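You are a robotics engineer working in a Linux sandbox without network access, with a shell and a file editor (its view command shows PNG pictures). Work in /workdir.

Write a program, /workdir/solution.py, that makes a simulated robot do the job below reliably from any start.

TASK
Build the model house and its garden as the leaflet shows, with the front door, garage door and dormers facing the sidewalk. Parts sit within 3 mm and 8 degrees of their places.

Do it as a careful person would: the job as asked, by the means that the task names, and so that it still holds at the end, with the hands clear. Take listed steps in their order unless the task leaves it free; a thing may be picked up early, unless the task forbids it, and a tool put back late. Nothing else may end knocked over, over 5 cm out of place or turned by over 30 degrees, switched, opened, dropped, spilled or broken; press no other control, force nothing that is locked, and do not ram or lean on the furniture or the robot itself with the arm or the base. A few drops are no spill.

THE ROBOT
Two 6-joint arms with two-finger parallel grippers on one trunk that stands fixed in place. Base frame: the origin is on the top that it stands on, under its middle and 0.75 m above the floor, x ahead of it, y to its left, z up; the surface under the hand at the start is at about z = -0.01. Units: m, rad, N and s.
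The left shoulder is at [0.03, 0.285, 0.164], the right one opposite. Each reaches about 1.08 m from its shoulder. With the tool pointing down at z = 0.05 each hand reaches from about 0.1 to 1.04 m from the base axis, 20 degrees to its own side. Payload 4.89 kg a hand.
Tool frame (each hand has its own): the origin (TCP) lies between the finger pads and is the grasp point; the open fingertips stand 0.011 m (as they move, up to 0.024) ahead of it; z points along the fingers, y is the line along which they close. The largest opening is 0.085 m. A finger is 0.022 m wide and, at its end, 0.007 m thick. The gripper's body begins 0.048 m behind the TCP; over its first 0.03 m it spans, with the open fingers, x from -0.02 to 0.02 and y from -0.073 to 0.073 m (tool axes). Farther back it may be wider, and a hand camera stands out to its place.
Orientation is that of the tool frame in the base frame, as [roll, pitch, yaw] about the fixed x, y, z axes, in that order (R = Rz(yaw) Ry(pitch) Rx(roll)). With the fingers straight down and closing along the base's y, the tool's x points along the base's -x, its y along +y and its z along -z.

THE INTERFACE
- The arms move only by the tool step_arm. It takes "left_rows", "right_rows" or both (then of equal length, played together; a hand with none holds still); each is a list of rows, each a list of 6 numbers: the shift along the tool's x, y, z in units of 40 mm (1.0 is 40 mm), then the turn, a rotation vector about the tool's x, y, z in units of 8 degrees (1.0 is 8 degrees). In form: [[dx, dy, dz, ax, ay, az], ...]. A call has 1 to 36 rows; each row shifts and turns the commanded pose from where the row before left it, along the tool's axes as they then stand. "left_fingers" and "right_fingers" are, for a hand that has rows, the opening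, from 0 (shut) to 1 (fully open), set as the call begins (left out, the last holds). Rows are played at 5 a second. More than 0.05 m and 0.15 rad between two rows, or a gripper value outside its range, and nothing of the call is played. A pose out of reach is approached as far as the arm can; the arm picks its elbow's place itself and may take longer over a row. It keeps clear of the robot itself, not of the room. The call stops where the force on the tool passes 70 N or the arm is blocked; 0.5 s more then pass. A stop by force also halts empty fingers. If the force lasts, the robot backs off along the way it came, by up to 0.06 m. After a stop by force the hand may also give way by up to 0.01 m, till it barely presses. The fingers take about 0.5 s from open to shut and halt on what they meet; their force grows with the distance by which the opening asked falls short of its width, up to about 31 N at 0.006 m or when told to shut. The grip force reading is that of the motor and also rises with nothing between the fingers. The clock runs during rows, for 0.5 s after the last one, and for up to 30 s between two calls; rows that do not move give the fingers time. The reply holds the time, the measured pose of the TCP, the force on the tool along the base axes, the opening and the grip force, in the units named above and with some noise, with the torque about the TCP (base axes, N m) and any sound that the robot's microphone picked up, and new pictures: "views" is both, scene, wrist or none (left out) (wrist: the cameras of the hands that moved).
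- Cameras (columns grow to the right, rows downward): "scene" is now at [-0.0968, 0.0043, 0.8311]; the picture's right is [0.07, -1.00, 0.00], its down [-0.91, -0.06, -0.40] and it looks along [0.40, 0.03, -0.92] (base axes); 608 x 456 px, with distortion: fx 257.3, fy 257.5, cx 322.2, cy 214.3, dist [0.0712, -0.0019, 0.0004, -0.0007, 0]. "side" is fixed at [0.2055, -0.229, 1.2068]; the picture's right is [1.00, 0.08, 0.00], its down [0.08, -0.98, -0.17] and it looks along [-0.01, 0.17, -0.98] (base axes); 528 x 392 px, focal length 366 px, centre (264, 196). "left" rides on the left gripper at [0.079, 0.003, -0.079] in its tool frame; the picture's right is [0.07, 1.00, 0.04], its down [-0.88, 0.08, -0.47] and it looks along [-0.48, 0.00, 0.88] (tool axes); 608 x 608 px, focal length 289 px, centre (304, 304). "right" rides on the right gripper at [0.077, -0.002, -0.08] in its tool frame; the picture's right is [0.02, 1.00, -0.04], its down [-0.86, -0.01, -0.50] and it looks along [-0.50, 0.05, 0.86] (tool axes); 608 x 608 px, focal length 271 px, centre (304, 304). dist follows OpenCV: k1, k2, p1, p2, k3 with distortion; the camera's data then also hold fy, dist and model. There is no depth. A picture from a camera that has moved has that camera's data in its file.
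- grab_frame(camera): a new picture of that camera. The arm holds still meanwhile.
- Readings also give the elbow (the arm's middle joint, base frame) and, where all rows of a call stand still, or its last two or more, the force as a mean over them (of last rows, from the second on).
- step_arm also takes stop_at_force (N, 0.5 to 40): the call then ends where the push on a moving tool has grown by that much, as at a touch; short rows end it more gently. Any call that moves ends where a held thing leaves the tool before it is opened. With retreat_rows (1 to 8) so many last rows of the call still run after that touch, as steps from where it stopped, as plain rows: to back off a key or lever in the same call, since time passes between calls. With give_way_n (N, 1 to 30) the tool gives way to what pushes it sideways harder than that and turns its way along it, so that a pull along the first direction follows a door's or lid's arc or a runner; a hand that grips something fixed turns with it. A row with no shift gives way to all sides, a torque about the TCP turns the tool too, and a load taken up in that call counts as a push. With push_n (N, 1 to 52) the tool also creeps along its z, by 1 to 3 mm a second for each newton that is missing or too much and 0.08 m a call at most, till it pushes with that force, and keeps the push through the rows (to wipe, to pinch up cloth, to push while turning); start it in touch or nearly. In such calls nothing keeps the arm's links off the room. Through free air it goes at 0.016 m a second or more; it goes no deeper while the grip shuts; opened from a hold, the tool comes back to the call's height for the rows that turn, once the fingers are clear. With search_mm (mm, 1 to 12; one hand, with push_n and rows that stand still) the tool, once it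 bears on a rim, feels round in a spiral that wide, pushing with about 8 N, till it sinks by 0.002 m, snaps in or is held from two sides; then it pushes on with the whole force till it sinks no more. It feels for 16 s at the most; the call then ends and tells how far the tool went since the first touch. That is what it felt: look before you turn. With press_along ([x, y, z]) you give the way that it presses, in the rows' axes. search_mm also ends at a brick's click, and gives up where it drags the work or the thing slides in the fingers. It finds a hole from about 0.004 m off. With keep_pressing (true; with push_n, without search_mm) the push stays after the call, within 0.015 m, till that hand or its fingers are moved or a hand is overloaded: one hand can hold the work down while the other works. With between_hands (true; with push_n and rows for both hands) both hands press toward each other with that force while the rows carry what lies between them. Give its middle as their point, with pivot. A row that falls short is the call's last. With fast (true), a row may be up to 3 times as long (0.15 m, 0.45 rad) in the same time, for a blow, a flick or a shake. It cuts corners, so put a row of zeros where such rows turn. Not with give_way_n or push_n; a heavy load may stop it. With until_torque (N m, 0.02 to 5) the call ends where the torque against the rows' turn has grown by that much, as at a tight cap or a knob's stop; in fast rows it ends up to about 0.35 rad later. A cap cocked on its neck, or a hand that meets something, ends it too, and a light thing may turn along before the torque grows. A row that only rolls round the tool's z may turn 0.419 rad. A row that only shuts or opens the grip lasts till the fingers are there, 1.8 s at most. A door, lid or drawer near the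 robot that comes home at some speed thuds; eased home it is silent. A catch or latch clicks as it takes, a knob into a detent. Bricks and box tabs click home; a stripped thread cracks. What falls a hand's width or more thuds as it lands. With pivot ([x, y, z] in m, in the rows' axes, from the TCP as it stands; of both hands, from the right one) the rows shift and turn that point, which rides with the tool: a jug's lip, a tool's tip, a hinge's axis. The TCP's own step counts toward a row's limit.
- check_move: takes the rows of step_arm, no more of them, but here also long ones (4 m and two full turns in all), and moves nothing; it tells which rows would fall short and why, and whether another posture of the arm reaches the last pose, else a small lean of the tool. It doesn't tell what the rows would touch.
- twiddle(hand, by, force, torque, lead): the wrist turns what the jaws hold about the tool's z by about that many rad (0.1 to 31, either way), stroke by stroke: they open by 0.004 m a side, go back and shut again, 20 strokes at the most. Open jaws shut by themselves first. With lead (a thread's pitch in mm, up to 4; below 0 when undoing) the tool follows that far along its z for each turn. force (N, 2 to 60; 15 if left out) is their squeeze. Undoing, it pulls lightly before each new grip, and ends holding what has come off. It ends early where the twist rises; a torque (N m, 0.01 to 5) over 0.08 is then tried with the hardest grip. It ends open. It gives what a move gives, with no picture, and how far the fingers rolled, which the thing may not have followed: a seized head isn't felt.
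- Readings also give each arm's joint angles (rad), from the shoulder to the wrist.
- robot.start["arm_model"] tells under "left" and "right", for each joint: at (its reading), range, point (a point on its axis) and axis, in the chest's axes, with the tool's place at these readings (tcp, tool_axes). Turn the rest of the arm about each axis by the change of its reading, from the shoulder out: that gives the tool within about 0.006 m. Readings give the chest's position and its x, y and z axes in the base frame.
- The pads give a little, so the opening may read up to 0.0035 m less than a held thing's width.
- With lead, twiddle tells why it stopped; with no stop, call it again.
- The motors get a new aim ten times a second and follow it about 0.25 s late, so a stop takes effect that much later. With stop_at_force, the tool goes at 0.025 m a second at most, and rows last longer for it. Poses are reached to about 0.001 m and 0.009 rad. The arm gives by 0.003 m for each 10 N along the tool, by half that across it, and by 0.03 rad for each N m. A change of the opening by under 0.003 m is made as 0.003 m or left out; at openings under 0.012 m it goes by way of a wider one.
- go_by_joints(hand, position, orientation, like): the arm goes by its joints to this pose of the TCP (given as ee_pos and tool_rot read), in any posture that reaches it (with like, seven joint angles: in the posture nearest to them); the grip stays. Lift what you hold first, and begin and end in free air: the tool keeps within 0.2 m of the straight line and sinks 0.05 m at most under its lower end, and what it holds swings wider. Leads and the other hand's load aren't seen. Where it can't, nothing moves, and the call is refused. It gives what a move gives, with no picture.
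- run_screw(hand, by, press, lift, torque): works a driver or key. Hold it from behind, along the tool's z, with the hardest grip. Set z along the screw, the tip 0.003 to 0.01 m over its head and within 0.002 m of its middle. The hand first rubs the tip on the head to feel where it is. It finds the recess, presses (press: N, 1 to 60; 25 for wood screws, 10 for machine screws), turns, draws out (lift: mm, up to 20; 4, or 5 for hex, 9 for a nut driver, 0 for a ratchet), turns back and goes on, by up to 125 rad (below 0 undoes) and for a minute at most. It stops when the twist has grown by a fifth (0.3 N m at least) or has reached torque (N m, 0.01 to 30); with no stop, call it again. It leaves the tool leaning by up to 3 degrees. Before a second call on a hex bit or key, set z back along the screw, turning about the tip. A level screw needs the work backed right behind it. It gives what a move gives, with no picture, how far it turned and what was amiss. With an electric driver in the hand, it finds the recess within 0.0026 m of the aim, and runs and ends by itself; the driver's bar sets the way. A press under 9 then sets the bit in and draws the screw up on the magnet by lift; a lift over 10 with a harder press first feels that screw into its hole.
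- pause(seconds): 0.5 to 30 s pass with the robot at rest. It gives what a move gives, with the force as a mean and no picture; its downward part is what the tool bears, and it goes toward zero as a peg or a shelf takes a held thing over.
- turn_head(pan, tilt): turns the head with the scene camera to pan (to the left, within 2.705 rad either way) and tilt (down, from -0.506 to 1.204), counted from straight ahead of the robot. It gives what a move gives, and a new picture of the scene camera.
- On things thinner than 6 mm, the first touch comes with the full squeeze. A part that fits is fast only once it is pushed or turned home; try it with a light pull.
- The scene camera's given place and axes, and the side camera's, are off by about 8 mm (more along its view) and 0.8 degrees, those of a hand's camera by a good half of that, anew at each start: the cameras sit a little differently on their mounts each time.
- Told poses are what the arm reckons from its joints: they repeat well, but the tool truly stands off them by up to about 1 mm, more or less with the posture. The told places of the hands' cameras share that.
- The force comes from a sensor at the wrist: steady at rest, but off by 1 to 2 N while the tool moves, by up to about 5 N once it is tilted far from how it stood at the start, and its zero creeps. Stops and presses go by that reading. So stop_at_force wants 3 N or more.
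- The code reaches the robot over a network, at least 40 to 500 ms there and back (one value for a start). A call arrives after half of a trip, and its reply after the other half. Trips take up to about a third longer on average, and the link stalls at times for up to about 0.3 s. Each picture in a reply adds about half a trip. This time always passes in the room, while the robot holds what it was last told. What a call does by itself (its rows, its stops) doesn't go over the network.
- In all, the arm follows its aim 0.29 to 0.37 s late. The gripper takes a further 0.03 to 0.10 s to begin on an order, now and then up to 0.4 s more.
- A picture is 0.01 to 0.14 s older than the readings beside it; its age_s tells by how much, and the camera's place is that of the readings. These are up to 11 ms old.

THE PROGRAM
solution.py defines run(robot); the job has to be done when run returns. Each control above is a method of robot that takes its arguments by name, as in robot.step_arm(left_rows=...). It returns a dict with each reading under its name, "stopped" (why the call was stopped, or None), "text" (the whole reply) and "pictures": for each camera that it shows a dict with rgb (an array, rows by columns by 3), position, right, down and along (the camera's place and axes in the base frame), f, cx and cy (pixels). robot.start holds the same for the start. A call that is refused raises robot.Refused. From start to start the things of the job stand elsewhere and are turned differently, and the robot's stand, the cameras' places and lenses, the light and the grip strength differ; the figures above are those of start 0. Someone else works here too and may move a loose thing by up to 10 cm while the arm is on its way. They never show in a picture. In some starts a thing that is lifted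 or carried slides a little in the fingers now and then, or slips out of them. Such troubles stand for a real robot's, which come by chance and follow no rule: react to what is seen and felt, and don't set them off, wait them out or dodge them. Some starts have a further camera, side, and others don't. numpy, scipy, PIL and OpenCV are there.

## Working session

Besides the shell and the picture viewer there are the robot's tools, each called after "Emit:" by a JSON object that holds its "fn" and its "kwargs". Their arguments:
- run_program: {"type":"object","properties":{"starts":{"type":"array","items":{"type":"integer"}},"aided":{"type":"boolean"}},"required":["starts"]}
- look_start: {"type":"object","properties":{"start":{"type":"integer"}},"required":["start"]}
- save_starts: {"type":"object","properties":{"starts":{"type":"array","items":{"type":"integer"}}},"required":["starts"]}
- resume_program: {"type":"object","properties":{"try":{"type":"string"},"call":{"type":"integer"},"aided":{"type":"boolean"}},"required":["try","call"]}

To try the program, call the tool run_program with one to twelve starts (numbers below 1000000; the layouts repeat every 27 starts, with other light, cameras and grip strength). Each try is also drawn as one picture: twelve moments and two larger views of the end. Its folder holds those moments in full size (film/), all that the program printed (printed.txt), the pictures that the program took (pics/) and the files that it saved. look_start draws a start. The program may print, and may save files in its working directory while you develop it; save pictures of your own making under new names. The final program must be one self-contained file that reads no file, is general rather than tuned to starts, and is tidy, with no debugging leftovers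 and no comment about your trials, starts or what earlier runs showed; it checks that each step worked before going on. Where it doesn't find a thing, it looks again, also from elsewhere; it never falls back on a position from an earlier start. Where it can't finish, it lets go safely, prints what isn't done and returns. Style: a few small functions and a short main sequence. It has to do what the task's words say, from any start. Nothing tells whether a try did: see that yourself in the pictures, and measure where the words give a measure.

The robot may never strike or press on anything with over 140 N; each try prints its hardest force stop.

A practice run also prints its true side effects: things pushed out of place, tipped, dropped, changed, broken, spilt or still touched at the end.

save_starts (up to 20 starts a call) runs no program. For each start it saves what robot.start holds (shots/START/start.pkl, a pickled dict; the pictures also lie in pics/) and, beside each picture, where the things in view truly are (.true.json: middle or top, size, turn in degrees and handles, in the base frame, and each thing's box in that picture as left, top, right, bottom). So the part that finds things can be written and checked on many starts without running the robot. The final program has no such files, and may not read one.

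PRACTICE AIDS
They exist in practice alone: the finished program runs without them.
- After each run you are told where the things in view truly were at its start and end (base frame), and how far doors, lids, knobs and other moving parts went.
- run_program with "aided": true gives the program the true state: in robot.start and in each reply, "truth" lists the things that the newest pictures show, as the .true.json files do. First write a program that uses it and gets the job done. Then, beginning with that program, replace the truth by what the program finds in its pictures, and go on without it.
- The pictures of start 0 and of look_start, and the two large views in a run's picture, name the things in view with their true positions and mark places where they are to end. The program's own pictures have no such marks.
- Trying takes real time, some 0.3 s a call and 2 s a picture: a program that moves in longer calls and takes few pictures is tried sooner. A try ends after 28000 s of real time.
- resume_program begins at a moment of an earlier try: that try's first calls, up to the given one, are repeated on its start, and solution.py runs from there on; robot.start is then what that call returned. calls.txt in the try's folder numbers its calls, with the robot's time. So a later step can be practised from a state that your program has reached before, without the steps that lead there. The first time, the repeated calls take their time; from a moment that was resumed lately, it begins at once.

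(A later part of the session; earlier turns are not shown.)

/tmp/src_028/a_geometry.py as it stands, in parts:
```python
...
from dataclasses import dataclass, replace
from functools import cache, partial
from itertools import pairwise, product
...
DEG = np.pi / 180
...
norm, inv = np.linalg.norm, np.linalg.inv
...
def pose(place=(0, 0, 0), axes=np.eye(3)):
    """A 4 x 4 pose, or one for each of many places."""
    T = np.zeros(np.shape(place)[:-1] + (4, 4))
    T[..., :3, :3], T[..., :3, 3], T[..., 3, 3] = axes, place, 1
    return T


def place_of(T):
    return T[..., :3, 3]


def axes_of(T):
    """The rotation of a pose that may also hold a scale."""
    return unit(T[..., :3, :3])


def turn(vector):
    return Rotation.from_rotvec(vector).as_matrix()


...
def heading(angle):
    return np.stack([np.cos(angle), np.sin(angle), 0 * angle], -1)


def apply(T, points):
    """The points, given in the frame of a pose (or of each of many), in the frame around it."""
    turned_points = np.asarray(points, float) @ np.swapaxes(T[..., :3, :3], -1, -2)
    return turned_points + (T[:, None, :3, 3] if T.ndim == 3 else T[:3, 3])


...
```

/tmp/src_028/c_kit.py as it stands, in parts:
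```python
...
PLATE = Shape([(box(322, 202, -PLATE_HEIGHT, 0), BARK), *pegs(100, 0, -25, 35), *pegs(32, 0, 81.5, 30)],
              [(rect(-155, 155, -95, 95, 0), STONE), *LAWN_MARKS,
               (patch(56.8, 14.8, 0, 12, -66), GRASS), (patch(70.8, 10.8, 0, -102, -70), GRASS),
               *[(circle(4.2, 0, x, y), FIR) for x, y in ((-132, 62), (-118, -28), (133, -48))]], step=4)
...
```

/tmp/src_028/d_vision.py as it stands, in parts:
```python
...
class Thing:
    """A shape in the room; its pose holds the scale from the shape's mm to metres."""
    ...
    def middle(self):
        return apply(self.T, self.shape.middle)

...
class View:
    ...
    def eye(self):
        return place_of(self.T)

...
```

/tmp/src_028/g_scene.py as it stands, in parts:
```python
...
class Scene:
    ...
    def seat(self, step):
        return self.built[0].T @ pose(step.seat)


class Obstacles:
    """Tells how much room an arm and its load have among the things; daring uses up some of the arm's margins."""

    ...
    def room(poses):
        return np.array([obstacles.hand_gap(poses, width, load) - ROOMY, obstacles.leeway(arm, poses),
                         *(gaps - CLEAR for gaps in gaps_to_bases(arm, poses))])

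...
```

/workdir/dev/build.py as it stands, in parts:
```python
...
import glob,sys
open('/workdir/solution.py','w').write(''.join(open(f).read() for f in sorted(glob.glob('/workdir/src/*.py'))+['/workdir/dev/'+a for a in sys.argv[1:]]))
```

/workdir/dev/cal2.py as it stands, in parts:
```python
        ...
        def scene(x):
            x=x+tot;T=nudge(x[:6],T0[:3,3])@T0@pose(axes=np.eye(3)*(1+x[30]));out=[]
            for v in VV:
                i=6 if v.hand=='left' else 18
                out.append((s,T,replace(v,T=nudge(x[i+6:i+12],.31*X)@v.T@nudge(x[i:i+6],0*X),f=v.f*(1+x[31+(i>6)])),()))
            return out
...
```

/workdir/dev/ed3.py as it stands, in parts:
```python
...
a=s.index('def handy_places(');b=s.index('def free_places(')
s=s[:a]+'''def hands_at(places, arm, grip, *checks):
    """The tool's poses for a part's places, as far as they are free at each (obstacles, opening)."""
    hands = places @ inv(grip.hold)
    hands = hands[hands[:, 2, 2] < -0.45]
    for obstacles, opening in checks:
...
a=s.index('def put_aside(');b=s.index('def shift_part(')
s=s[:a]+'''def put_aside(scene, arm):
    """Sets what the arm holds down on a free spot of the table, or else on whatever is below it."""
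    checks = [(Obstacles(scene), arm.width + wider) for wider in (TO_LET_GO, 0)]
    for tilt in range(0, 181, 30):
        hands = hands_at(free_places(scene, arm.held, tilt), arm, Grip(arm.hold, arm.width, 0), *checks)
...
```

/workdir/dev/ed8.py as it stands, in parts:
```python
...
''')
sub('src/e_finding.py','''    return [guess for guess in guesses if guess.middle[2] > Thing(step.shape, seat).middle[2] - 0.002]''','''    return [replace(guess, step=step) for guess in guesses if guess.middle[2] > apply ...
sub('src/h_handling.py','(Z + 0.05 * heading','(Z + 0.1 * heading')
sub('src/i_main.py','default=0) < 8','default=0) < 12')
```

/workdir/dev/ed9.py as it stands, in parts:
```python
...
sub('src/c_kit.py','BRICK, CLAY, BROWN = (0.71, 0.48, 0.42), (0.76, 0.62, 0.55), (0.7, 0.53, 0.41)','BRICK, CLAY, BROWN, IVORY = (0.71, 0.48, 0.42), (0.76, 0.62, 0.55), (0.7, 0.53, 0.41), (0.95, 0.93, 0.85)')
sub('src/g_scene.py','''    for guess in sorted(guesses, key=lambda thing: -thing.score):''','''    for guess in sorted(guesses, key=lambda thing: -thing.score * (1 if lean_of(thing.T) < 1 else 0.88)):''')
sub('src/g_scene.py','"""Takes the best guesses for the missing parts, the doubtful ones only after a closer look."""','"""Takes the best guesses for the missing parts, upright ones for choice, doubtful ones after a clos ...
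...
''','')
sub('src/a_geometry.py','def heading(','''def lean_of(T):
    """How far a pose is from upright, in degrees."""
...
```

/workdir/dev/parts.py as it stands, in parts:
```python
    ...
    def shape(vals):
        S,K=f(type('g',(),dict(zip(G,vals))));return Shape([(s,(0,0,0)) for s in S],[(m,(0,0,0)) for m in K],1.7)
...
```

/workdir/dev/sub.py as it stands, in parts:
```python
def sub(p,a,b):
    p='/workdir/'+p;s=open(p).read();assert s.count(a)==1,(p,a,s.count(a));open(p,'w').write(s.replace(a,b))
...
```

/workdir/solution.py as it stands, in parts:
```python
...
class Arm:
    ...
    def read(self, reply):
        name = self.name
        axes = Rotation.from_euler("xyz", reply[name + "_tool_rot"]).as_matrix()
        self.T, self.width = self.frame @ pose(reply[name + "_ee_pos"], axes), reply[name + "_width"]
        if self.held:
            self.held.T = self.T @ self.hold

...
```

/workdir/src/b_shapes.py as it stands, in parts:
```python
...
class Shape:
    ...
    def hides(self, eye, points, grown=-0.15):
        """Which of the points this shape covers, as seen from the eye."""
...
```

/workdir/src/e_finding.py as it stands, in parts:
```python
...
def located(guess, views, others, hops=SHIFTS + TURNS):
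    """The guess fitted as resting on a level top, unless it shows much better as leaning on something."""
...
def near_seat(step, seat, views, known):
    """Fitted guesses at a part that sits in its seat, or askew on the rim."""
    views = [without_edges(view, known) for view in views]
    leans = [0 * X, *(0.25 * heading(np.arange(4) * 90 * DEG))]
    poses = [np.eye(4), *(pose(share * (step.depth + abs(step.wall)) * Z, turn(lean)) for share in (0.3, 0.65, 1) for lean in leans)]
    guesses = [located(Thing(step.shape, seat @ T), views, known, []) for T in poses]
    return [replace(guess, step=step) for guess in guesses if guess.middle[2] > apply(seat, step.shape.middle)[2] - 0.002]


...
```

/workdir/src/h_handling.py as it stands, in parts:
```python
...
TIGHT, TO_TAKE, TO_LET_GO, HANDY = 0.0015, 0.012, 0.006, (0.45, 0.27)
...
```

```bash
cd /workdir; cat src/h_handling.py
```

```text
# -------------------------------------------------------------- choosing a grip

TIGHT, TO_TAKE, TO_LET_GO, HANDY = 0.0015, 0.012, 0.006, (0.45, 0.27)
ASIDES = (0, -3, 3, -6, 6, -12, 12, -22, 22, -35, 35, -50, 50, -64, 64)
ROLLS, TILTS, STEEP = (0, 90, -90, 112, -112), (0, 90, 15, 30, 45, 52, 60), -0.45


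@dataclass
class Grip:
    """A part's pose in the tool's frame, its width, how poor a grip that is, and how much wider the fingers open."""
    hold: np.ndarray
    width: float
    cost: float = 0.0
    play: float = TO_TAKE


@cache
def grips_on(shape, scale, roll):
    """The grips in which both pads bear flat on the shape, the firm, upright and central ones first.

    With a roll of 90 degrees the pads bear on its top and underside, else on its sides."""
    grips = []
    for yaw, tilt in product(range(0, 360 // min(len(shape.turns), 4), 180 if roll else 90), range(-165, 181, 15)):
        frame = turn(yaw * DEG * Z) @ turn(roll * DEG * X)
        axes, heights = frame @ turn(tilt * DEG * Y) @ DOWN, shape.corners @ frame[:, 2]
        skin, flat = shape.skin @ axes * scale, abs(shape.outward @ axes[:, 1]) > (0.92 if roll % 90 else 0.97)
        for aside, height in product(ASIDES, np.arange(heights.min(), heights.max(), 2.5)):
            tips = frame @ (aside, 0, height) @ axes * scale
            between = (abs(skin[:, 0] - tips[0]) < 0.011) & (abs(skin[:, 2] - tips[2] + 0.016) < 0.016)
            low, high = skin[between, 1].min(initial=1), skin[between, 1].max(initial=-1)
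            pads = [skin[between & flat & (abs(skin[:, 1] - side) < 0.0005)] for side in (low, high)]
            width, tips[1], touched = round(high - low, 4), (low + high) / 2, np.vstack(pads)
            if min(map(len, pads)) > 3 and width < OPEN - TO_LET_GO:
                area, middle = 12e6 * np.sqrt(abs(np.linalg.det(np.cov(touched[:, ::2].T)))), touched.mean(0)
                off_pad = abs(middle - tips + 0.009 * Z) @ (50, 0, 20)
                weakness = 2 - 30 * width if roll % 90 else 50 / (area + 30)
                cost = weakness + (tilt / 50) ** 2 + 30 * abs(frame[:, 0] @ axes @ middle) + off_pad
                grips.append(Grip(pose(fingertips(width) * Z - tips, axes.T * scale), width, cost))
    return sorted(grips, key=lambda grip: grip.cost)


def awkwardness(scene, arm, T):
    """Grows with the wrist's roll and with a view past the fingertips that is blocked."""
    return abs(arm.bearings(T)[6]) ** 2 + 10 * hidden_by(scene.built, View(T @ arm.mount), apply(T, [0.02 * Z])).sum()


def hands_at(places, arm, grip, *checks):
    """The tool's poses for a part's places, as far as they are free at each (obstacles, opening)."""
    hands = places @ inv(grip.hold)
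    hands = hands[hands[:, 2, 2] < STEEP]
    for obstacles, opening in checks:
        hands = hands[obstacles.allow(arm, hands, TIGHT, opening, spare=0.004)] if len(hands) else hands
    return hands


def handiest(scene, hands, arm, load, opened, shut):
    """The least awkward of the tool's poses from which it can draw back, both open and loaded."""
    for hand in sorted(hands, key=lambda T: awkwardness(scene, arm, T))[:6]:
        if headroom(arm, hand, *opened, least=TIGHT) and headroom(arm, hand, *shut, load):
            return hand
    return None


def plan_carry(scene, part, places, daring=0.0, roll=0):
    """An arm and a grip that take the part to one of the places, and the part's pose at both ends."""
    others, everything = Obstacles(scene, part, daring=daring), Obstacles(scene, daring=daring)
    arms = sorted(scene.arms, key=lambda arm: abs(norm((part.middle - arm.shoulder)[:2]) - 0.45))
    grips = [grip for grip in grips_on(part.shape, scene.scale, roll)
             if (places[:, 2, :3] @ grip.hold[2, :3]).min() < STEEP * scene.scale ** 2]
    for grip, arm in product(grips, arms):
        grip = replace(grip, play=TO_TAKE - 0.6 * daring)
        taking, shut, leaving = (everything, grip.width + grip.play), (others, grip.width), (others, grip.width + TO_LET_GO)
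        starts = hands_at(part.T @ part.shape.turns, arm, grip, taking, shut)
        if len(starts) and len(ends := hands_at(places, arm, grip, leaving, shut)):
            load = load_balls(part.shape, grip.hold)
            hands = handiest(scene, starts, arm, load, taking, shut), handiest(scene, ends, arm, load, leaving, shut)
            if all(hand is not None for hand in hands):
                return arm, grip, *(hands @ grip.hold)
    return None


def landing(shape, T):
    """How far from upright a shape comes to rest when it is let go in a pose, or within a few degrees of it."""
    hull, ups = ConvexHull(shape.corners).equations, (Z + 0.1 * heading(np.arange(4) * 90 * DEG)) @ axes_of(T)
    faces = np.argmax(ups @ hull[:, :3].T / (hull @ np.r_[shape.centroid, 1]), 1)
    return np.arccos(np.clip(-hull[faces, 2].max(), -1, 1)) / DEG


def attitudes(tilt):
    return [pose(axes=turn(tilt * DEG * axis)) for axis in ((X, Y, -X, -Y) if tilt else [X])]


def free_places(scene, part, leans):
    """Poses of the part just above roomy spots of the table within easy reach, leaning in the given ways."""
    room = Obstacles(scene, part).points.query(scene.top)[0] - part.shape.radius * scene.scale
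    spots = scene.top[np.argsort(norm(abs(scene.top[:, :2]) - HANDY, axis=1) - 5 * np.minimum(room, 0.07))]
    places = []
    for yaw, lean in product(range(0, 360, 45), leans):
        T = pose(axes=turn(yaw * DEG * Z) * scene.scale) @ lean @ pose(-part.shape.middle)
        T = raised(T, scene.table + 0.008 - apply(T, part.shape.corners)[:, 2].min())
        places += list(pose(some(spots[:24], 8) * (X + Y)) @ T)
    return np.array(places)


# --------------------------------------------------------------- handling parts

SQUEEZE, NARROW = 0.003, 0.002
NEARBY = (0.002, 0.002, 0, 0, 0, 0.06)
GRIPPED = (0.001, 0.001, 0.0002, 0.002, 0.002, 0.02)
STEADY = (0.0001, 0.0001, 0, 0, 0, 0.003)
SLID = (0.0005, 0.0005, 0.004, 0.01, 0.05, 0.01)
SWUNG = (0.002, 0.0005, 0.003, 0.01, 0.1, 0.01)
SWINGS = (-55, -40, -28, -17, -8, 8, 17, 28, 40, 55)
WARILY, GENTLY = dict(stride=0.004, stop_at_force=6), dict(stride=0.001, stop_at_force=5)


def sidestep(scene, shape, T):
    """A small level shift, if any is needed, that keeps a part off its neighbours on its way above a pose."""
    shifts = np.vstack([0 * X, 0.004 * heading(np.arange(16) * 22.5 * DEG)])
    swept = np.vstack(apply(raised(T, np.arange(0, 0.06, 0.002)), some(shape.edges, 200)))
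    gaps = Obstacles(scene).points.query(shifts[:, None] + swept, distance_upper_bound=0.004)[0]
    return pose(shifts[np.minimum(gaps, 0.004).mean(1).argmax()])


def pick_up(scene, arm, part, grip):
    """Makes sure that the part is still there, grips it, measures how it sits in the fingers and frees it."""
    opening, others = grip.width + grip.play, scene.things(part)
    height = headroom(arm, part.T @ inv(grip.hold), Obstacles(scene, daring=DARING), opening)
    travel(scene, arm, backed(part.T @ inv(grip.hold), height), opening)
    views, part.score = [arm.look()], 0
    there, moved = checked(part, views, others, [], NEARBY), checked(part, views, others, SHIFTS)
    seen = moved if moved.score > 1.08 * there.score else there
    say("hover", seen.score, (seen.middle - part.middle) * 1e3)
    if seen.score < STILL_THERE or norm(seen.middle - part.middle) > 0.004:
        raise Setback("a part is no longer where it was")
    goal = seen.T @ inv(grip.hold)
    reach(arm, backed(goal, height - 0.004), goal, wait=0, **WARILY)
    arm.set_fingers(grip.width - SQUEEZE)
    if not -0.002 < arm.width - grip.width < 0.0025:
        arm.set_fingers(opening)
        raise Setback("the fingers didn't close on a part as they should")
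    arm.held = fitted(seen, [arm.look()], GRIPPED, others=others)
    arm.hold = inv(arm.T) @ arm.held.T
    scene.loose.remove(part)
    say("gripped", arm.held.score, (arm.held.middle - seen.middle) @ axes_of(arm.T) * 1e3, arm.width * 1e3, grip.width * 1e3)
    away = sidestep(scene, part.shape, raised(arm.held.T, 0.03))
    if place_of(away).any():
        arm.move(raised(arm.T, 0.009), away @ raised(arm.T, 0.009), **WARILY)


def measure_hold(scene, arm, view, swings=()):
    """Sees whether the held part has slid or swung in the fingers, and how it sits there now."""
    held, across = replace(arm.held, T=arm.T @ arm.hold), arm.T[:3, 1]
    pads, axes = apply(arm.T, (fingertips(arm.width) - 0.005) * Z), np.c_[np.cross(across, Z), across, Z]

    def slid(angle, spread):
        swung = replace(held, T=nudge(np.r_[0 * X, angle * DEG * across], pads) @ held.T)
        found = fitted(swung, [view], (*spread, 0.6 / held.shape.radius), (16, 12, 8, 6, 4, 3, 2), scene.built, axes)
        return replace(found, T=pose(found.middle, axes_of(found.T) * scene.scale) @ pose(-held.shape.middle))

    best = steady = fitted(held, [view], STEADY, (3, 2), scene.built)
    for other, gain, least in ((slid(0, SLID), 1.1, 0), *((slid(angle, SWUNG), 1.2, 0.72) for angle in swings)):
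        if other.score > max(gain * steady.score, least, best.score):
            best = other
    say("hold", "SAME" if best is steady else "SWUNG" if norm(turn_of(best.T @ inv(held.T))) > 0.1 else "SLID", steady.score, best.score, (best.middle - held.middle) @ axes_of(arm.T) * 1e3, turn_of(best.T @ inv(held.T)) @ axes_of(arm.T) / DEG)
    arm.held = best
    arm.hold = inv(arm.T) @ arm.held.T


def seeming_shift(scene, bearer, view):
    """How far the built things of a kind seem to be off their places in a view."""
    middle = np.mean([thing.middle for thing in scene.built if thing.shape is bearer], 0)

    def shift(x, shape):
        return nudge(x[:6], view.eye) @ nudge(x[6:] * (shape is bearer), middle)

    def sights(x):
        return [(thing.shape, shift(x, thing.shape) @ thing.T, view, scene.things(thing)) for thing in scene.built]

    spread = np.array([*[0.0007] * 3, *[0.002] * 3, 0.0004, 0.0004, 0, 0, 0, 0.006])
    return shift(adjust(sights, spread, (4, 3, 2, 1.5)), bearer)


def bring_over(scene, arm, place):
    """Carries the held part to the free air over its place."""
    obstacles = Obstacles(scene, daring=DARING)
    top = headroom(arm, place @ inv(arm.hold), obstacles, arm.width, load_of(arm), -1) or 0.05
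    travel(scene, arm, raised(place, top) @ inv(arm.hold))
    measure_hold(scene, arm, arm.look(), SWINGS if arm.held.shape.radius > 60 else ())
    if norm(turn_of(arm.held.T @ inv(place))) > 12 * DEG:
        raise Setback("a part has swung in the fingers")


def come_down(scene, arm, place):
    """Lowers the held part to a place, keeping a little away from its neighbours till it is there."""
    goal, away = place @ inv(arm.hold), sidestep(scene, arm.held.shape, place)
    reach(arm, away @ arm.T, away @ goal, goal, **WARILY)


def lower_in(scene, arm, step, aim, left, drop):
    """Lowers the hand gently from a height over its aim; a part passes a high wall at a distance, then follows it."""
    low, high = step.depth * scene.scale, (step.depth + abs(step.wall)) * scene.scale
    to_wall = np.sign(step.wall) * unit(scene.built[0].T[:3, 1])

    def at(height):
        return pose(np.interp(height, (low + 0.003, high - 0.005), (0.0002, -0.0013)) * to_wall + height * Z) @ aim

    lift, start = 0.004 * (left < high + 0.002), min(left, high) + 0.002
    bends = [height for height in (high - 0.005, low + 0.003) if step.wall and height < start]
    if not arm.move(raised(arm.T, lift), at(left + lift), at(start), **WARILY):
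        arm.move(*map(at, bends), at(drop - 0.001 if drop else -0.003), **GENTLY)


def put_in(scene, arm, step, seat):
    """Lowers the held part into its seat, trying again in a spiral where it meets a rim; gives the drop that is left."""
    seat = nudge(np.r_[0 * X, 0.08 * DEG * step.wall * unit(scene.built[0].T[:3, 0])], place_of(seat)) @ seat
    rim = deepest = (step.depth + abs(step.wall)) * scene.scale
    bring_over(scene, arm, seat)
    come_down(scene, arm, raised(seat, rim + 0.005))
    obstacles, centre, aside, misses = Obstacles(scene), 0 * Z, 0 * Z, 0
    drops = np.arange(step.drop, step.depth - 2, 0.5) * scene.scale
    while misses < (22 if deepest == rim else 10):
        view = arm.look()
        measure_hold(scene, arm, view, SWINGS if step.drop and misses else ())
        shift = seeming_shift(scene, step.bearer, without(view, [arm.held]))
        goal = shift @ seat @ inv(arm.hold)
        left = place_of(arm.T - goal)[2]
        free = obstacles.allow(arm, raised(seat @ inv(arm.hold), drops), 0, arm.width, spare=-0.005)
        say("TOUCH", step.name, misses, "left", round(left / scene.scale, 2), "drop", drops[free][:1] * 1e3, "off", place_of(arm.T - goal) @ axes_of(scene.built[0].T) * 1e3, "seat", place_of(shift @ seat - seat) @ axes_of(scene.built[0].T) * 1e3, "x", arm.T[:3, 0] @ axes_of(scene.built[0].T), "aside", aside @ axes_of(scene.built[0].T) * 1e3, arm.name)
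        if not free.any() or norm(turn_of(inv(arm.T) @ goal)) > 10 * DEG:
            raise Setback(f"the {step.name} has shifted too far in the fingers")
        if left < -0.0024:
            raise Setback(f"the {step.name} has nothing to rest on")
        if left < drops[free][0] + 0.0016:
            return drops[free][0]
        if left < min(0.6 * rim, deepest - 0.004):
            deepest, centre, misses = left, aside, 1
        aside = centre + 0.00045 * np.sqrt(misses) * heading(2.4 * misses)
        lower_in(scene, arm, step, pose(aside) @ goal, left, drops[free][0])
        misses += 1
    raise Setback(f"the {step.name} doesn't go in")


def let_go(scene, arm):
    """Opens the fingers; the part counts as loose and in doubt till it has been looked at."""
    scene.loose.append(replace(arm.held, score=0))
    arm.held = None
    arm.set_fingers(arm.width + TO_LET_GO)
    rise(scene, arm, arm.width)


def set_down(scene, arm, place):
    """Lowers the held part till it meets the table, or the hand nearly does, and lets it go."""
    bring_over(scene, arm, place)
    goal = place @ inv(arm.hold)
    _, _, heights, radii = placed(goal, hand_balls(arm.width)).T
    if not arm.move(goal, **WARILY):
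        arm.move(raised(goal, max(scene.table - min(heights - radii), -0.018)), **GENTLY)
    let_go(scene, arm)


def put_aside(scene, arm):
    """Sets what the arm holds down on a free spot of the table, or else on whatever is below it."""
    checks = [(Obstacles(scene), arm.width + wider) for wider in (TO_LET_GO, 0)]
    for tilt in range(0, 181, 30):
        hands = hands_at(free_places(scene, arm.held, attitudes(tilt)), arm, Grip(arm.hold, arm.width), *checks)
        if (hand := handiest(scene, hands, arm, load_of(arm), *checks)) is not None:
            return set_down(scene, arm, hand @ arm.hold)
    arm.move(raised(arm.T, scene.table - place_of(arm.T)[2]), **WARILY)
    return let_go(scene, arm)


def ways_to_shift(scene, part):
    """Free places, a daring and a roll: for the part as near upright as can be, or else as it lies."""
    lean, darings = lean_of(part.T), (0, DARING / 2, DARING)
    rolls, tilts = (ROLLS, TILTS) if lean > 45 else ([0], [0])
    for roll, daring, tilt in product(rolls, darings, tilts):
        if leans := [T for T in attitudes(tilt) if landing(part.shape, T) < (lean - 30 if tilt == 90 else 1)]:
            yield free_places(scene, part, leans), daring, roll
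    places = free_places(scene, part, pose(axes=axes_of(part.T)) @ part.shape.turns)
    for daring, roll in product(darings, rolls):
        yield CHANCE.permutation(places)[::8], daring, roll


def shift_part(scene, part):
    """Takes a part to a free spot of the table; tells whether it could."""
    for way in ways_to_shift(scene, part):
        if plan := plan_carry(scene, part, *way):
            arm, grip, part.T, place = plan
            say("SHIFT", nm(part), round(lean_of(place)), way[2], way[1], arm.name, grip.cost)
            pick_up(scene, arm, part, grip)
            set_down(scene, arm, place)
            look_for_parts(scene, [place_of(arm.T)])
            return True
    return False


def plan_drag(scene, part):
    """An arm, its pose with the fingertips on a part, and a level shift that takes the part to where there is more room."""
    others, skin = Obstacles(scene, part, daring=DARING), apply(part.T, part.shape.skin)
    spot = skin[np.argmax(skin[:, 2] - 2 * norm((skin - skin.mean(0))[:, :2], axis=1))]
    paths = heading(np.arange(16) * 22.5 * DEG)[:, None] * np.linspace(0, 0.07, 8)[:, None]
    crowding = (1 / (others.points.query(paths[:, :, None] + some(skin, 60))[0] + 0.004)).mean((1, 2))
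    paths = paths[np.argsort(crowding + 30 * norm(spot + paths[:, -1] - scene.built[0].middle, axis=1))]
    for path, tilt, yaw, arm in product(paths[:5], (0, 25, -25, 50, -50), range(0, 360, 30), scene.arms):
        hand = pose(spot, turn(yaw * DEG * Z) @ turn(tilt * DEG * Y) @ DOWN) @ pose(-fingertips(NARROW) * Z)
        hand = raised(hand, 0.011 * abs(np.sin(tilt * DEG)))
        if others.allow(arm, pose(path) @ hand, TIGHT, NARROW).all() and headroom(arm, hand, others, NARROW):
            return arm, hand, path[-1]
    return None


def drag_part(scene, part):
    """Presses lightly on a part and draws it along the table; tells whether it could."""
    if plan := plan_drag(scene, part):
        arm, hand, shift = plan
        say("DRAG", nm(part), arm.name, place_of(hand), hand[:3, 2], shift)
        travel(scene, arm, backed(hand, headroom(arm, hand, Obstacles(scene, daring=DARING), NARROW) or 0.03), NARROW)
        part.score = 0
        arm.move(raised(hand, -0.006), **GENTLY)
        arm.move(pose(shift) @ arm.T, stride=0.004, push_n=5, press_along=(-hand[2, :3]).tolist())
        part.T = pose(shift) @ part.T
        look_for_parts(scene, [part.middle])
    return bool(plan)
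```

```bash
cd /workdir/dev; cat > tidy.py <<'EOF'
"""tidy.py: solution.py = src/*.py without the dev calls"""
import ast,glob,re
s=''.join(open(f).read() for f in sorted(glob.glob('/workdir/src/*.py')))
s=re.sub(r'(?m)^ *(say|snapshot)\(.*\)\n','',s)
while True:
    calls=[n for n in ast.walk(ast.parse(s)) if isinstance(n,ast.Call) and getattr(n.func,'id','')=='tell']
    if not calls: break
    s=s.replace(ast.get_source_segment(s,calls[0]),ast.get_source_segment(s,calls[0].args[1]))
open('/workdir/solution.py','w').write(s)
tree=ast.parse(s)
used={n.id for n in ast.walk(tree) if isinstance(n,ast.Name) and isinstance(n.ctx,ast.Load)}|{n.attr for n in ast.walk(tree) if isinstance(n,ast.Attribute) and isinstance(n.ctx,ast.Load)}
made={n.id for n in ast.walk(tree) if isinstance(n,ast.Name) and isinstance(n.ctx,ast.Store)}|{n.name for n in ast.walk(tree) if isinstance(n,(ast.FunctionDef,ast.ClassDef))}|{(a.asname or a.name) for n in ast.walk(tree) if isinstance(n,(ast.Import,ast.ImportFrom)) for a in n.names}|{n.arg for n in ast.walk(tree) if isinstance(n,ast.arg)}|{n.attr for n in ast.walk(tree) if isinstance(n,ast.Attribute) and isinstance(n.ctx,ast.Store)}|{n.name for n in ast.walk(tree) if isinstance(n,ast.ExceptHandler)}
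import builtins
print('unused',sorted(made-used))
print('undefined',sorted({n.id for n in ast.walk(tree) if isinstance(n,ast.Name)}-made-set(dir(builtins))))
for i,l in enumerate(s.split('\n'),1):
    if len(l)>120: print(i,len(l),l)
print(s.count('\n'),'lines')
EOF
python3 tidy.py; python3 sm.py 028 | cut -c1-220 | grep -i -E "start|force|push" | head -40
```

```text
unused ['_', '__init__', 'partial', 'run']
undefined []
691 133     poses = [np.eye(4), *(pose(share * (step.depth + abs(step.wall)) * Z, turn(lean)) for share in (0.3, 0.65, 1) for lean in leans)]
693 122     return [replace(guess, step=step) for guess in guesses if guess.middle[2] > apply(seat, step.shape.middle)[2] - 0.002]
1121 121             cost = [0.3 + norm(place_of(T - arm.T)) + 0.15 * norm(axes_of(T) - axes_of(arm.T)) for arm, T, *_ in options]
1347 124         taking, shut, leaving = (everything, grip.width + grip.play), (others, grip.width), (others, grip.width + TO_LET_GO)
1487 121     """Lowers the held part into its seat, trying again in a spiral where it meets a rim; gives the drop that is left."""
1569 124     """An arm, its pose with the fingertips on a part, and a level shift that takes the part to where there is more room."""
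1643 126     strays = [thing for thing in nearest if PLATE.hides(1000 * Z, apply(inv(scene.built[0].T), [thing.middle]) * (X + Y) - Z)]
1701 lines
028_start233 |proo <#232 FAULT PORCH_ROOF 15 16 [0.3389 0.0928 0.101 > <#234 !harness slip> <found PORCH_ROOF 0.86 up-0.91> |proo <#244 SHIFT PORCH_ROOF 45 0 0 right 5.029126353317> aga:PORCH0.12 <#281 STRUCK PORCH_ROOF>
028_start234 |lcol <#198 FAULT COLUMN 17 19 [0.2801 0.0864 0.101 ]> <#200 !harness slip> <closer COLUMN 0.80> <found COLUMN 0.80 up0.954> <#218 STRUCK COLUMN> <found COLUMN 0.91 up0.916> |rcol 8.0 -0.3 |ldor 23.8 23.8 23
028_start238 |groo <#179 FAULT GARAGE_ROOF 17 21 [ 0.3377 -0.1235  0.> <#181 !harness slip> <#191 seated GARAGE_ROOF 0.9476339960232948 inf [ > |rcol <#216 FAULT COLUMN 5 18 [ 0.3756 -0.2861  0.1491]> #218:'thud'} <#218 
028_start239 |pdec 2.9 3.1 3.1 -0.5 |gar 2.3 4.7 -0.2 |groo <#188 FAULT GARAGE_ROOF 15 25 [0.4666 0.1395 0.116> <#190 !harness slip> <found GARAGE_ROOF 0.71 up0.910> |rcol 7.4 -0.4 |uflo 5.0 0.1 |chi <#322 FAULT CHIMNEY 
028_start240 <closer FENCE 0.67> |pdec 2.7 -0.5 |gflo <#144 FAULT GROUND_FLOOR 4 15 [0.2248 0.1802 0.095> <#146 !harness slip> <found GROUND_FLOOR 0.79 up-0.93> |gflo <#154 SHIFT GROUND_FLOOR 90 0 0 left 6.18977958155> <
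028_start241 <closer COLUMN 0.66> <closer PORCH_ROOF 0.64> <closer COLUMN 0.52> <found COLUMN 0.52 up1.> |pdec <#150 FAULT DECK 15 23 [ 0.3711 -0.0692  0.1315]> <#152 !harness slip> <found DECK 0.77 up0.964> |lcol 6.8 6.
028_start242 |gar <#167 FAULT GARAGE 11 22 [0.3672 0.1042 0.128 ]> <#169 !harness slip> <found GARAGE 0.83 up0.953> |groo <#208 FAULT GARAGE_ROOF 22 26 [ 0.248  -0.1089  0.> <#210 !harness slip> <#222 seated GARAGE_ROOF 
```

```bash
cd /workdir/dev; cat mc.py; timeout 500 python3 mc.py 0 30 2>&1 | cut -c1-160 | tail -32
```

```text
"""mc.py SEED N: random tumbled parts; chain of plans with ideal outcomes"""
from rep import *
RUNS=['020_start%d'%s for s in (216,218,220,221,224,228)]+['016_start%d'%s for s in (166,174,154,155,156,158,160)]
class Seated(Exception): pass
log=[]
def pk(scene,arm,part,grip):
    h=headroom(arm,part.T@inv(grip.hold),Obstacles(scene,daring=DARING),grip.width+grip.play)
    core.travel(scene,arm,backed(part.T@inv(grip.hold),h),grip.width+grip.play)
    arm.T,arm.width,arm.held,arm.hold=part.T@inv(grip.hold),grip.width,part,grip.hold;scene.loose.remove(part)
def carry(scene,arm,place):
    top=headroom(arm,place@inv(arm.hold),Obstacles(scene,daring=DARING),arm.width,load_of(arm),-1) or .05
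    core.travel(scene,arm,raised(place,top)@inv(arm.hold))
def settle(scene,part,T):
    s=part.shape;hull=ConvexHull(s.corners).equations;up=Z@axes_of(T);n=hull[np.argmax(hull[:,:3]@up/(hull@np.r_[s.skin.mean(0),1])),:3]
    R=Rotation.align_vectors(-Z,axes_of(T)@n)[0].as_rotvec();T=nudge(np.r_[0,0,0,R],apply(T,s.middle))@T
    part.T=raised(T,scene.table-apply(T,s.corners)[:,2].min())
def sd(scene,arm,place):
    carry(scene,arm,place);part=arm.held;arm.held=None;settle(scene,part,place);scene.loose.append(part)
def pi(scene,arm,step,seat): carry(scene,arm,seat);raise Seated
def reach(arm,*stops,opening=None,**k):
    arm.T=stops[-1];arm.width=min(opening or arm.width,OPEN)
core.pick_up,core.set_down,core.put_in,core.reach=pk,sd,pi,reach;core.look_for_parts=core.snapshot=lambda *a:0;Arm.move=reach
def say(*a):
    if a[0]=='SHIFT': log.append('%s(t%d r%d d%d %s %.1f)'%(a[1][:6] if a[1]!=cur else 'sh',a[2],a[3],a[4]*1e3,a[5][0],a[6]))
    if a[0]=='DRAG': log.append('drag')
core.say=say
def case(seed):
    global cur
    g=np.random.default_rng(seed);run=RUNS[seed//10%len(RUNS)]
    if R.get('n')!=run: R.update(n=run,r=Rep(run))
    r=R['r']
    while 1:
        r.load(g.integers(17));sc=r.scene;st=sc.to_do()[0]
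        if not sc.missing(): break
    part=[t for t in sc.loose if t.shape is st.shape][0];cur=nm(part)
    sc.loose=[t for t in sc.loose if t.shape is not st.shape];O=Obstacles(sc,*[t for t in sc.trunk if t.shape is FOOT])
    for a in sc.arms: a.T,a.barred,a.width=a.parked,[],OPEN
    F=KDTree(np.vstack([t.points for t in sc.fixed+sc.built[1:] if t.shape is not FOOT]));tries=0
    a,b=part.middle,place_of(sc.seat(st))
    while 1:
        rest=rests(part.shape)[g.integers(len(rests(part.shape)))]
        if g.random()>(min(apply(x,part.shape.middle)[2] for x in rests(part.shape))/apply(rest,part.shape.middle)[2])**2: continue
        p=a+(b-a)*g.random()**2+g.normal(size=3)*.06
        if seed>=1000:
            p=a+heading(np.array(g.uniform(0,7)))*g.uniform(.04,.14)
            if seed<2000: rest=rests(part.shape)[0]
        if norm(sc.top[:,:2]-p[:2],axis=1).min()>.03: continue
        q=apply(inv(sc.built[0].T),p);p[2]=sc.table+(abs(q[0])<161 and abs(q[1])<101)*18*sc.scale
        part.T=pose(p,turn(g.uniform(0,7)*Z)*sc.scale)@rest;P=part.points
        tries+=1
        if seed>=1000 and F.query(P)[0].min()>.012+tries*.0005: continue
        if O.points.query(P[P[:,2]>p[2]+.004])[0].min()>.003 and not any(overlap(part,t) for t in sc.things() if t.shape is not FOOT): break
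    sc.loose.append(part);return sc,st,part
R={}
if __name__=='__main__':
  for seed in (range(int(sys.argv[1]),int(sys.argv[2])) if len(sys.argv)>2 else eval(sys.argv[1])):
    sc,st,part=case(seed);log.clear();t=time.process_time();head='%d %s %s up%s'%(seed,cur,(part.middle*1e3).astype(int),axes_of(part.T)[2].round(1));out='LOOP'
    for k in range(8):
        try: work_on(sc,st)
        except Seated: out='ok';break
        except Setback as e:
            log.append(str(e)[:14])
            if "can't" in str(e) or any(a.held for a in sc.arms): out='FAIL';break
    print(out,head,' '.join(log),'%.0fs'%(time.process_time()-t),flush=True)
ok 0 HEDGE [ 591 -364   -1] up[0. 1. 0.] sh(t0 r0 d0 r 1.5) 6s
ok 1 PORCH_ROOF [ 233 -316    1] up[0. 0. 1.]  2s
ok 2 HEDGE [211  -2  20] up[0. 0. 1.]  1s
ok 3 DORMER [ 259 -104   26] up[0. 0. 1.]  6s
ok 4 DORMER [419 -77  20] up[0. 1. 0.]  2s
ok 5 CHIMNEY [ 167 -161   -1] up[0. 1. 0.]  4s
ok 6 COLUMN [ 335 -348   -3] up[0. 1. 0.] sh(t0 r0 d0 l 2.3) 6s
ok 7 CYPRESS [ 308 -191    2] up[1.  0.1 0. ]  5s
ok 8 DORMER [480 -82   1] up[0. 1. 0.] sh(t30 r0 d0 r 2.6) 9s
ok 9 COLUMN [ 372 -222   -3] up[0. 1. 0.]  4s
ok 10 FENCE [ 532 -373   -2] up[ 0.   1.  -0.2] sh(t15 r0 d0 r 3.8) 5s
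ok 11 GARAGE [361 232  12] up[0. 0. 1.]  3s
ok 12 DORMER [ 341 -224    5] up[ 0.6 -0.  -0.8] sh(t90 r0 d0 r 3.5) sh(t0 r0 d0 l 0.8) 10s
ok 13 ROUND_TREE [433  90  23] up[-0.  0. -1.] sh(t90 r0 d0 l 8.9) 8s
ok 14 GARAGE [366 319  12] up[ 0.  -0.2 -1. ] sh(t90 r0 d0 r 6.0) sh(t30 r0 d0 r 3.6) 17s
ok 15 ROUND_TREE [ 493 -116   23] up[0. 0. 1.]  1s
ok 16 CHIMNEY [ 292 -180   10] up[0. 0. 1.]  2s
ok 17 HEDGE [ 159 -349    0] up[0. 1. 0.] sh(t45 r90 d0 l 1.8) 8s
ok 18 ROUND_TREE [ 669 -212   21] up[-0.1  0.5 -0.9] sh(t90 r0 d0 r 5.0) 4s
ok 19 DORMER [ 296 -113   19] up[0. 1. 0.]  4s
ok 20 ROUND_TREE [387  40  47] up[-0.1  0.5 -0.9] sh(t90 r0 d0 l 6.1) 5s
ok 21 COLUMN [406  99  22] up[0. 1. 0.]  3s
ok 22 FENCE [117 -80   3] up[ 0.   1.  -0.2] sh(t15 r0 d0 l 2.8) 4s
ok 23 DECK [69 31 14] up[0. 1. 0.] sh(t60 r0 d0 r 6.5) 8s
ok 24 PORCH_ROOF [ 192 -119    8] up[ 0.4 -0.  -0.9] sh(t60 r0 d0 r 6.2) 7s
ok 25 MAIN_ROOF [ 86 255  12] up[ 0.   0.7 -0.7] sh(t52 r112 d0 l 1.5) 19s
ok 26 CYPRESS [ 560 -248   10] up[1.  0.1 0. ] sh(t90 r0 d0 r 3.0) sh(t90 r0 d0 r 2.8) 10s
ok 27 DECK [269  72  23] up[-0.  0. -1.] sh(t90 r0 d0 l 6.6) sh(t15 r0 d0 l 1.8) 11s
ok 28 DORMER [ 279 -264   12] up[ 0.6 -0.  -0.8] sh(t90 r0 d0 r 3.4) sh(t30 r0 d0 r 2.5) 10s
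ok 29 ROUND_TREE [ 478 -252   29] up[-0.1  0.5 -0.9] sh(t90 r0 d0 r 6.3) 8s
```

```bash
cd /workdir/dev; python3 - <<'EOF'
from sub import *
sub('src/a_geometry.py','from functools import cache, partial','from functools import cache')
sub('src/e_finding.py','''    leans = [0 * X, *(0.25 * heading(np.arange(4) * 90 * DEG))]
    poses = [np.eye(4), *(pose(share * (step.depth + abs(step.wall)) * Z, turn(lean)) for share in (0.3, 0.65, 1) for lean in leans)]
    guesses = [located(Thing(step.shape, seat @ T), views, known, []) for T in poses]
    return [replace(guess, step=step) for guess in guesses if guess.middle[2] > apply(seat, step.shape.middle)[2] - 0.002]
''','''    leans, rim = [0 * X, *(0.25 * heading(np.arange(4) * 90 * DEG))], (step.depth + abs(step.wall)) * Z
    poses = [np.eye(4), *(pose(share * rim, turn(lean)) for share in (0.3, 0.65, 1) for lean in leans)]
    guesses = [located(Thing(step.shape, seat @ T), views, known, []) for T in poses]
    lowest = apply(seat, step.shape.middle)[2] - 0.002
    return [replace(guess, step=step) for guess in guesses if guess.middle[2] > lowest]
''')
sub('src/g_scene.py','''            cost = [0.3 + norm(place_of(T - arm.T)) + 0.15 * norm(axes_of(T) - axes_of(arm.T)) for arm, T, *_ in options]
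''','''            cost = [0.3 + norm(place_of(T - arm.T)) + 0.15 * norm((T - arm.T)[:3, :3]) for arm, T, *_ in options]
''')
sub('src/h_handling.py','''        grip = replace(grip, play=TO_TAKE - 0.6 * daring)
        taking, shut, leaving = (everything, grip.width + grip.play), (others, grip.width), (others, grip.width + TO_LET_GO)
''','''        grip, shut = replace(grip, play=TO_TAKE - 0.6 * daring), (others, grip.width)
        taking, leaving = (everything, grip.width + grip.play), (others, grip.width + TO_LET_GO)
''')
sub('src/h_handling.py','''"""Lowers the held part into its seat, trying again in a spiral where it meets a rim; gives the drop that is left."""''','''"""Lowers the held part into its seat, trying again in a spiral where it meets a rim; gives the drop left."""''')
sub('src/h_handling.py','''and a level shift that takes the part to where there is more room."""''','''and a level shift that takes the part toward more room."""''')
sub('src/i_main.py','''    strays = [thing for thing in nearest if PLATE.hides(1000 * Z, apply(inv(scene.built[0].T), [thing.middle]) * (X + Y) - Z)]
''','''    strays = [thing for thing in nearest if scene.over_plate(thing.middle)]
''')
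sub('src/g_scene.py','''        return self.built[0].T @ pose(step.seat)
''','''        return self.built[0].T @ pose(step.seat)

    def over_plate(self, point):
        return (abs(apply(inv(self.built[0].T), point)) < PLATE.corners.max(0))[:2].all()
''')
EOF
python3 tidy.py; grep -n -i -E "SETBACK" ../runs/028_start239/log.txt ../runs/028_start242/log.txt | cut -c1-230
```

```text
unused ['_', '__init__', 'run']
undefined []
1705 lines
../runs/028_start239/log.txt:258:[84] SETBACK harness slip
../runs/028_start239/log.txt:465:[121] SETBACK harness slip
../runs/028_start239/log.txt:572:[149] SETBACK harness slip
../runs/028_start239/log.txt:717:[231] SETBACK a part is no longer where it was
../runs/028_start239/log.txt:748:[240] SETBACK harness slip
../runs/028_start239/log.txt:775:[252] SETBACK stopped in row 13 (left hand): the force on the tool changed by as much as was asked; the commanded pose now lies on the row's line, as far along as the tool got
../runs/028_start242/log.txt:217:[93] SETBACK harness slip
../runs/028_start242/log.txt:285:[122] SETBACK harness slip
../runs/028_start242/log.txt:330:[141] SETBACK harness slip
../runs/028_start242/log.txt:460:[173] SETBACK harness slip
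../runs/028_start242/log.txt:518:[197] SETBACK harness slip
../runs/028_start242/log.txt:690:[372] SETBACK stopped in row 12 (left hand): the force on the tool changed by as much as was asked; the commanded pose now lies on the row's line, as far along as the tool got
../runs/028_start242/log.txt:713:[391] SETBACK stopped in row 13 (left hand): the force on the tool changed by as much as was asked; the commanded pose now lies on the row's line, as far along as the tool got
../runs/028_start242/log.txt:809:[437] SETBACK harness slip
../runs/028_start242/log.txt:948:[475] SETBACK a part is no longer where it was
../runs/028_start242/log.txt:983:[485] SETBACK harness slip
../runs/028_start242/log.txt:1077:[504] SETBACK harness slip
../runs/028_start242/log.txt:1150:[523] SETBACK harness slip
../runs/028_start242/log.txt:1283:[583] SETBACK harness slip
```

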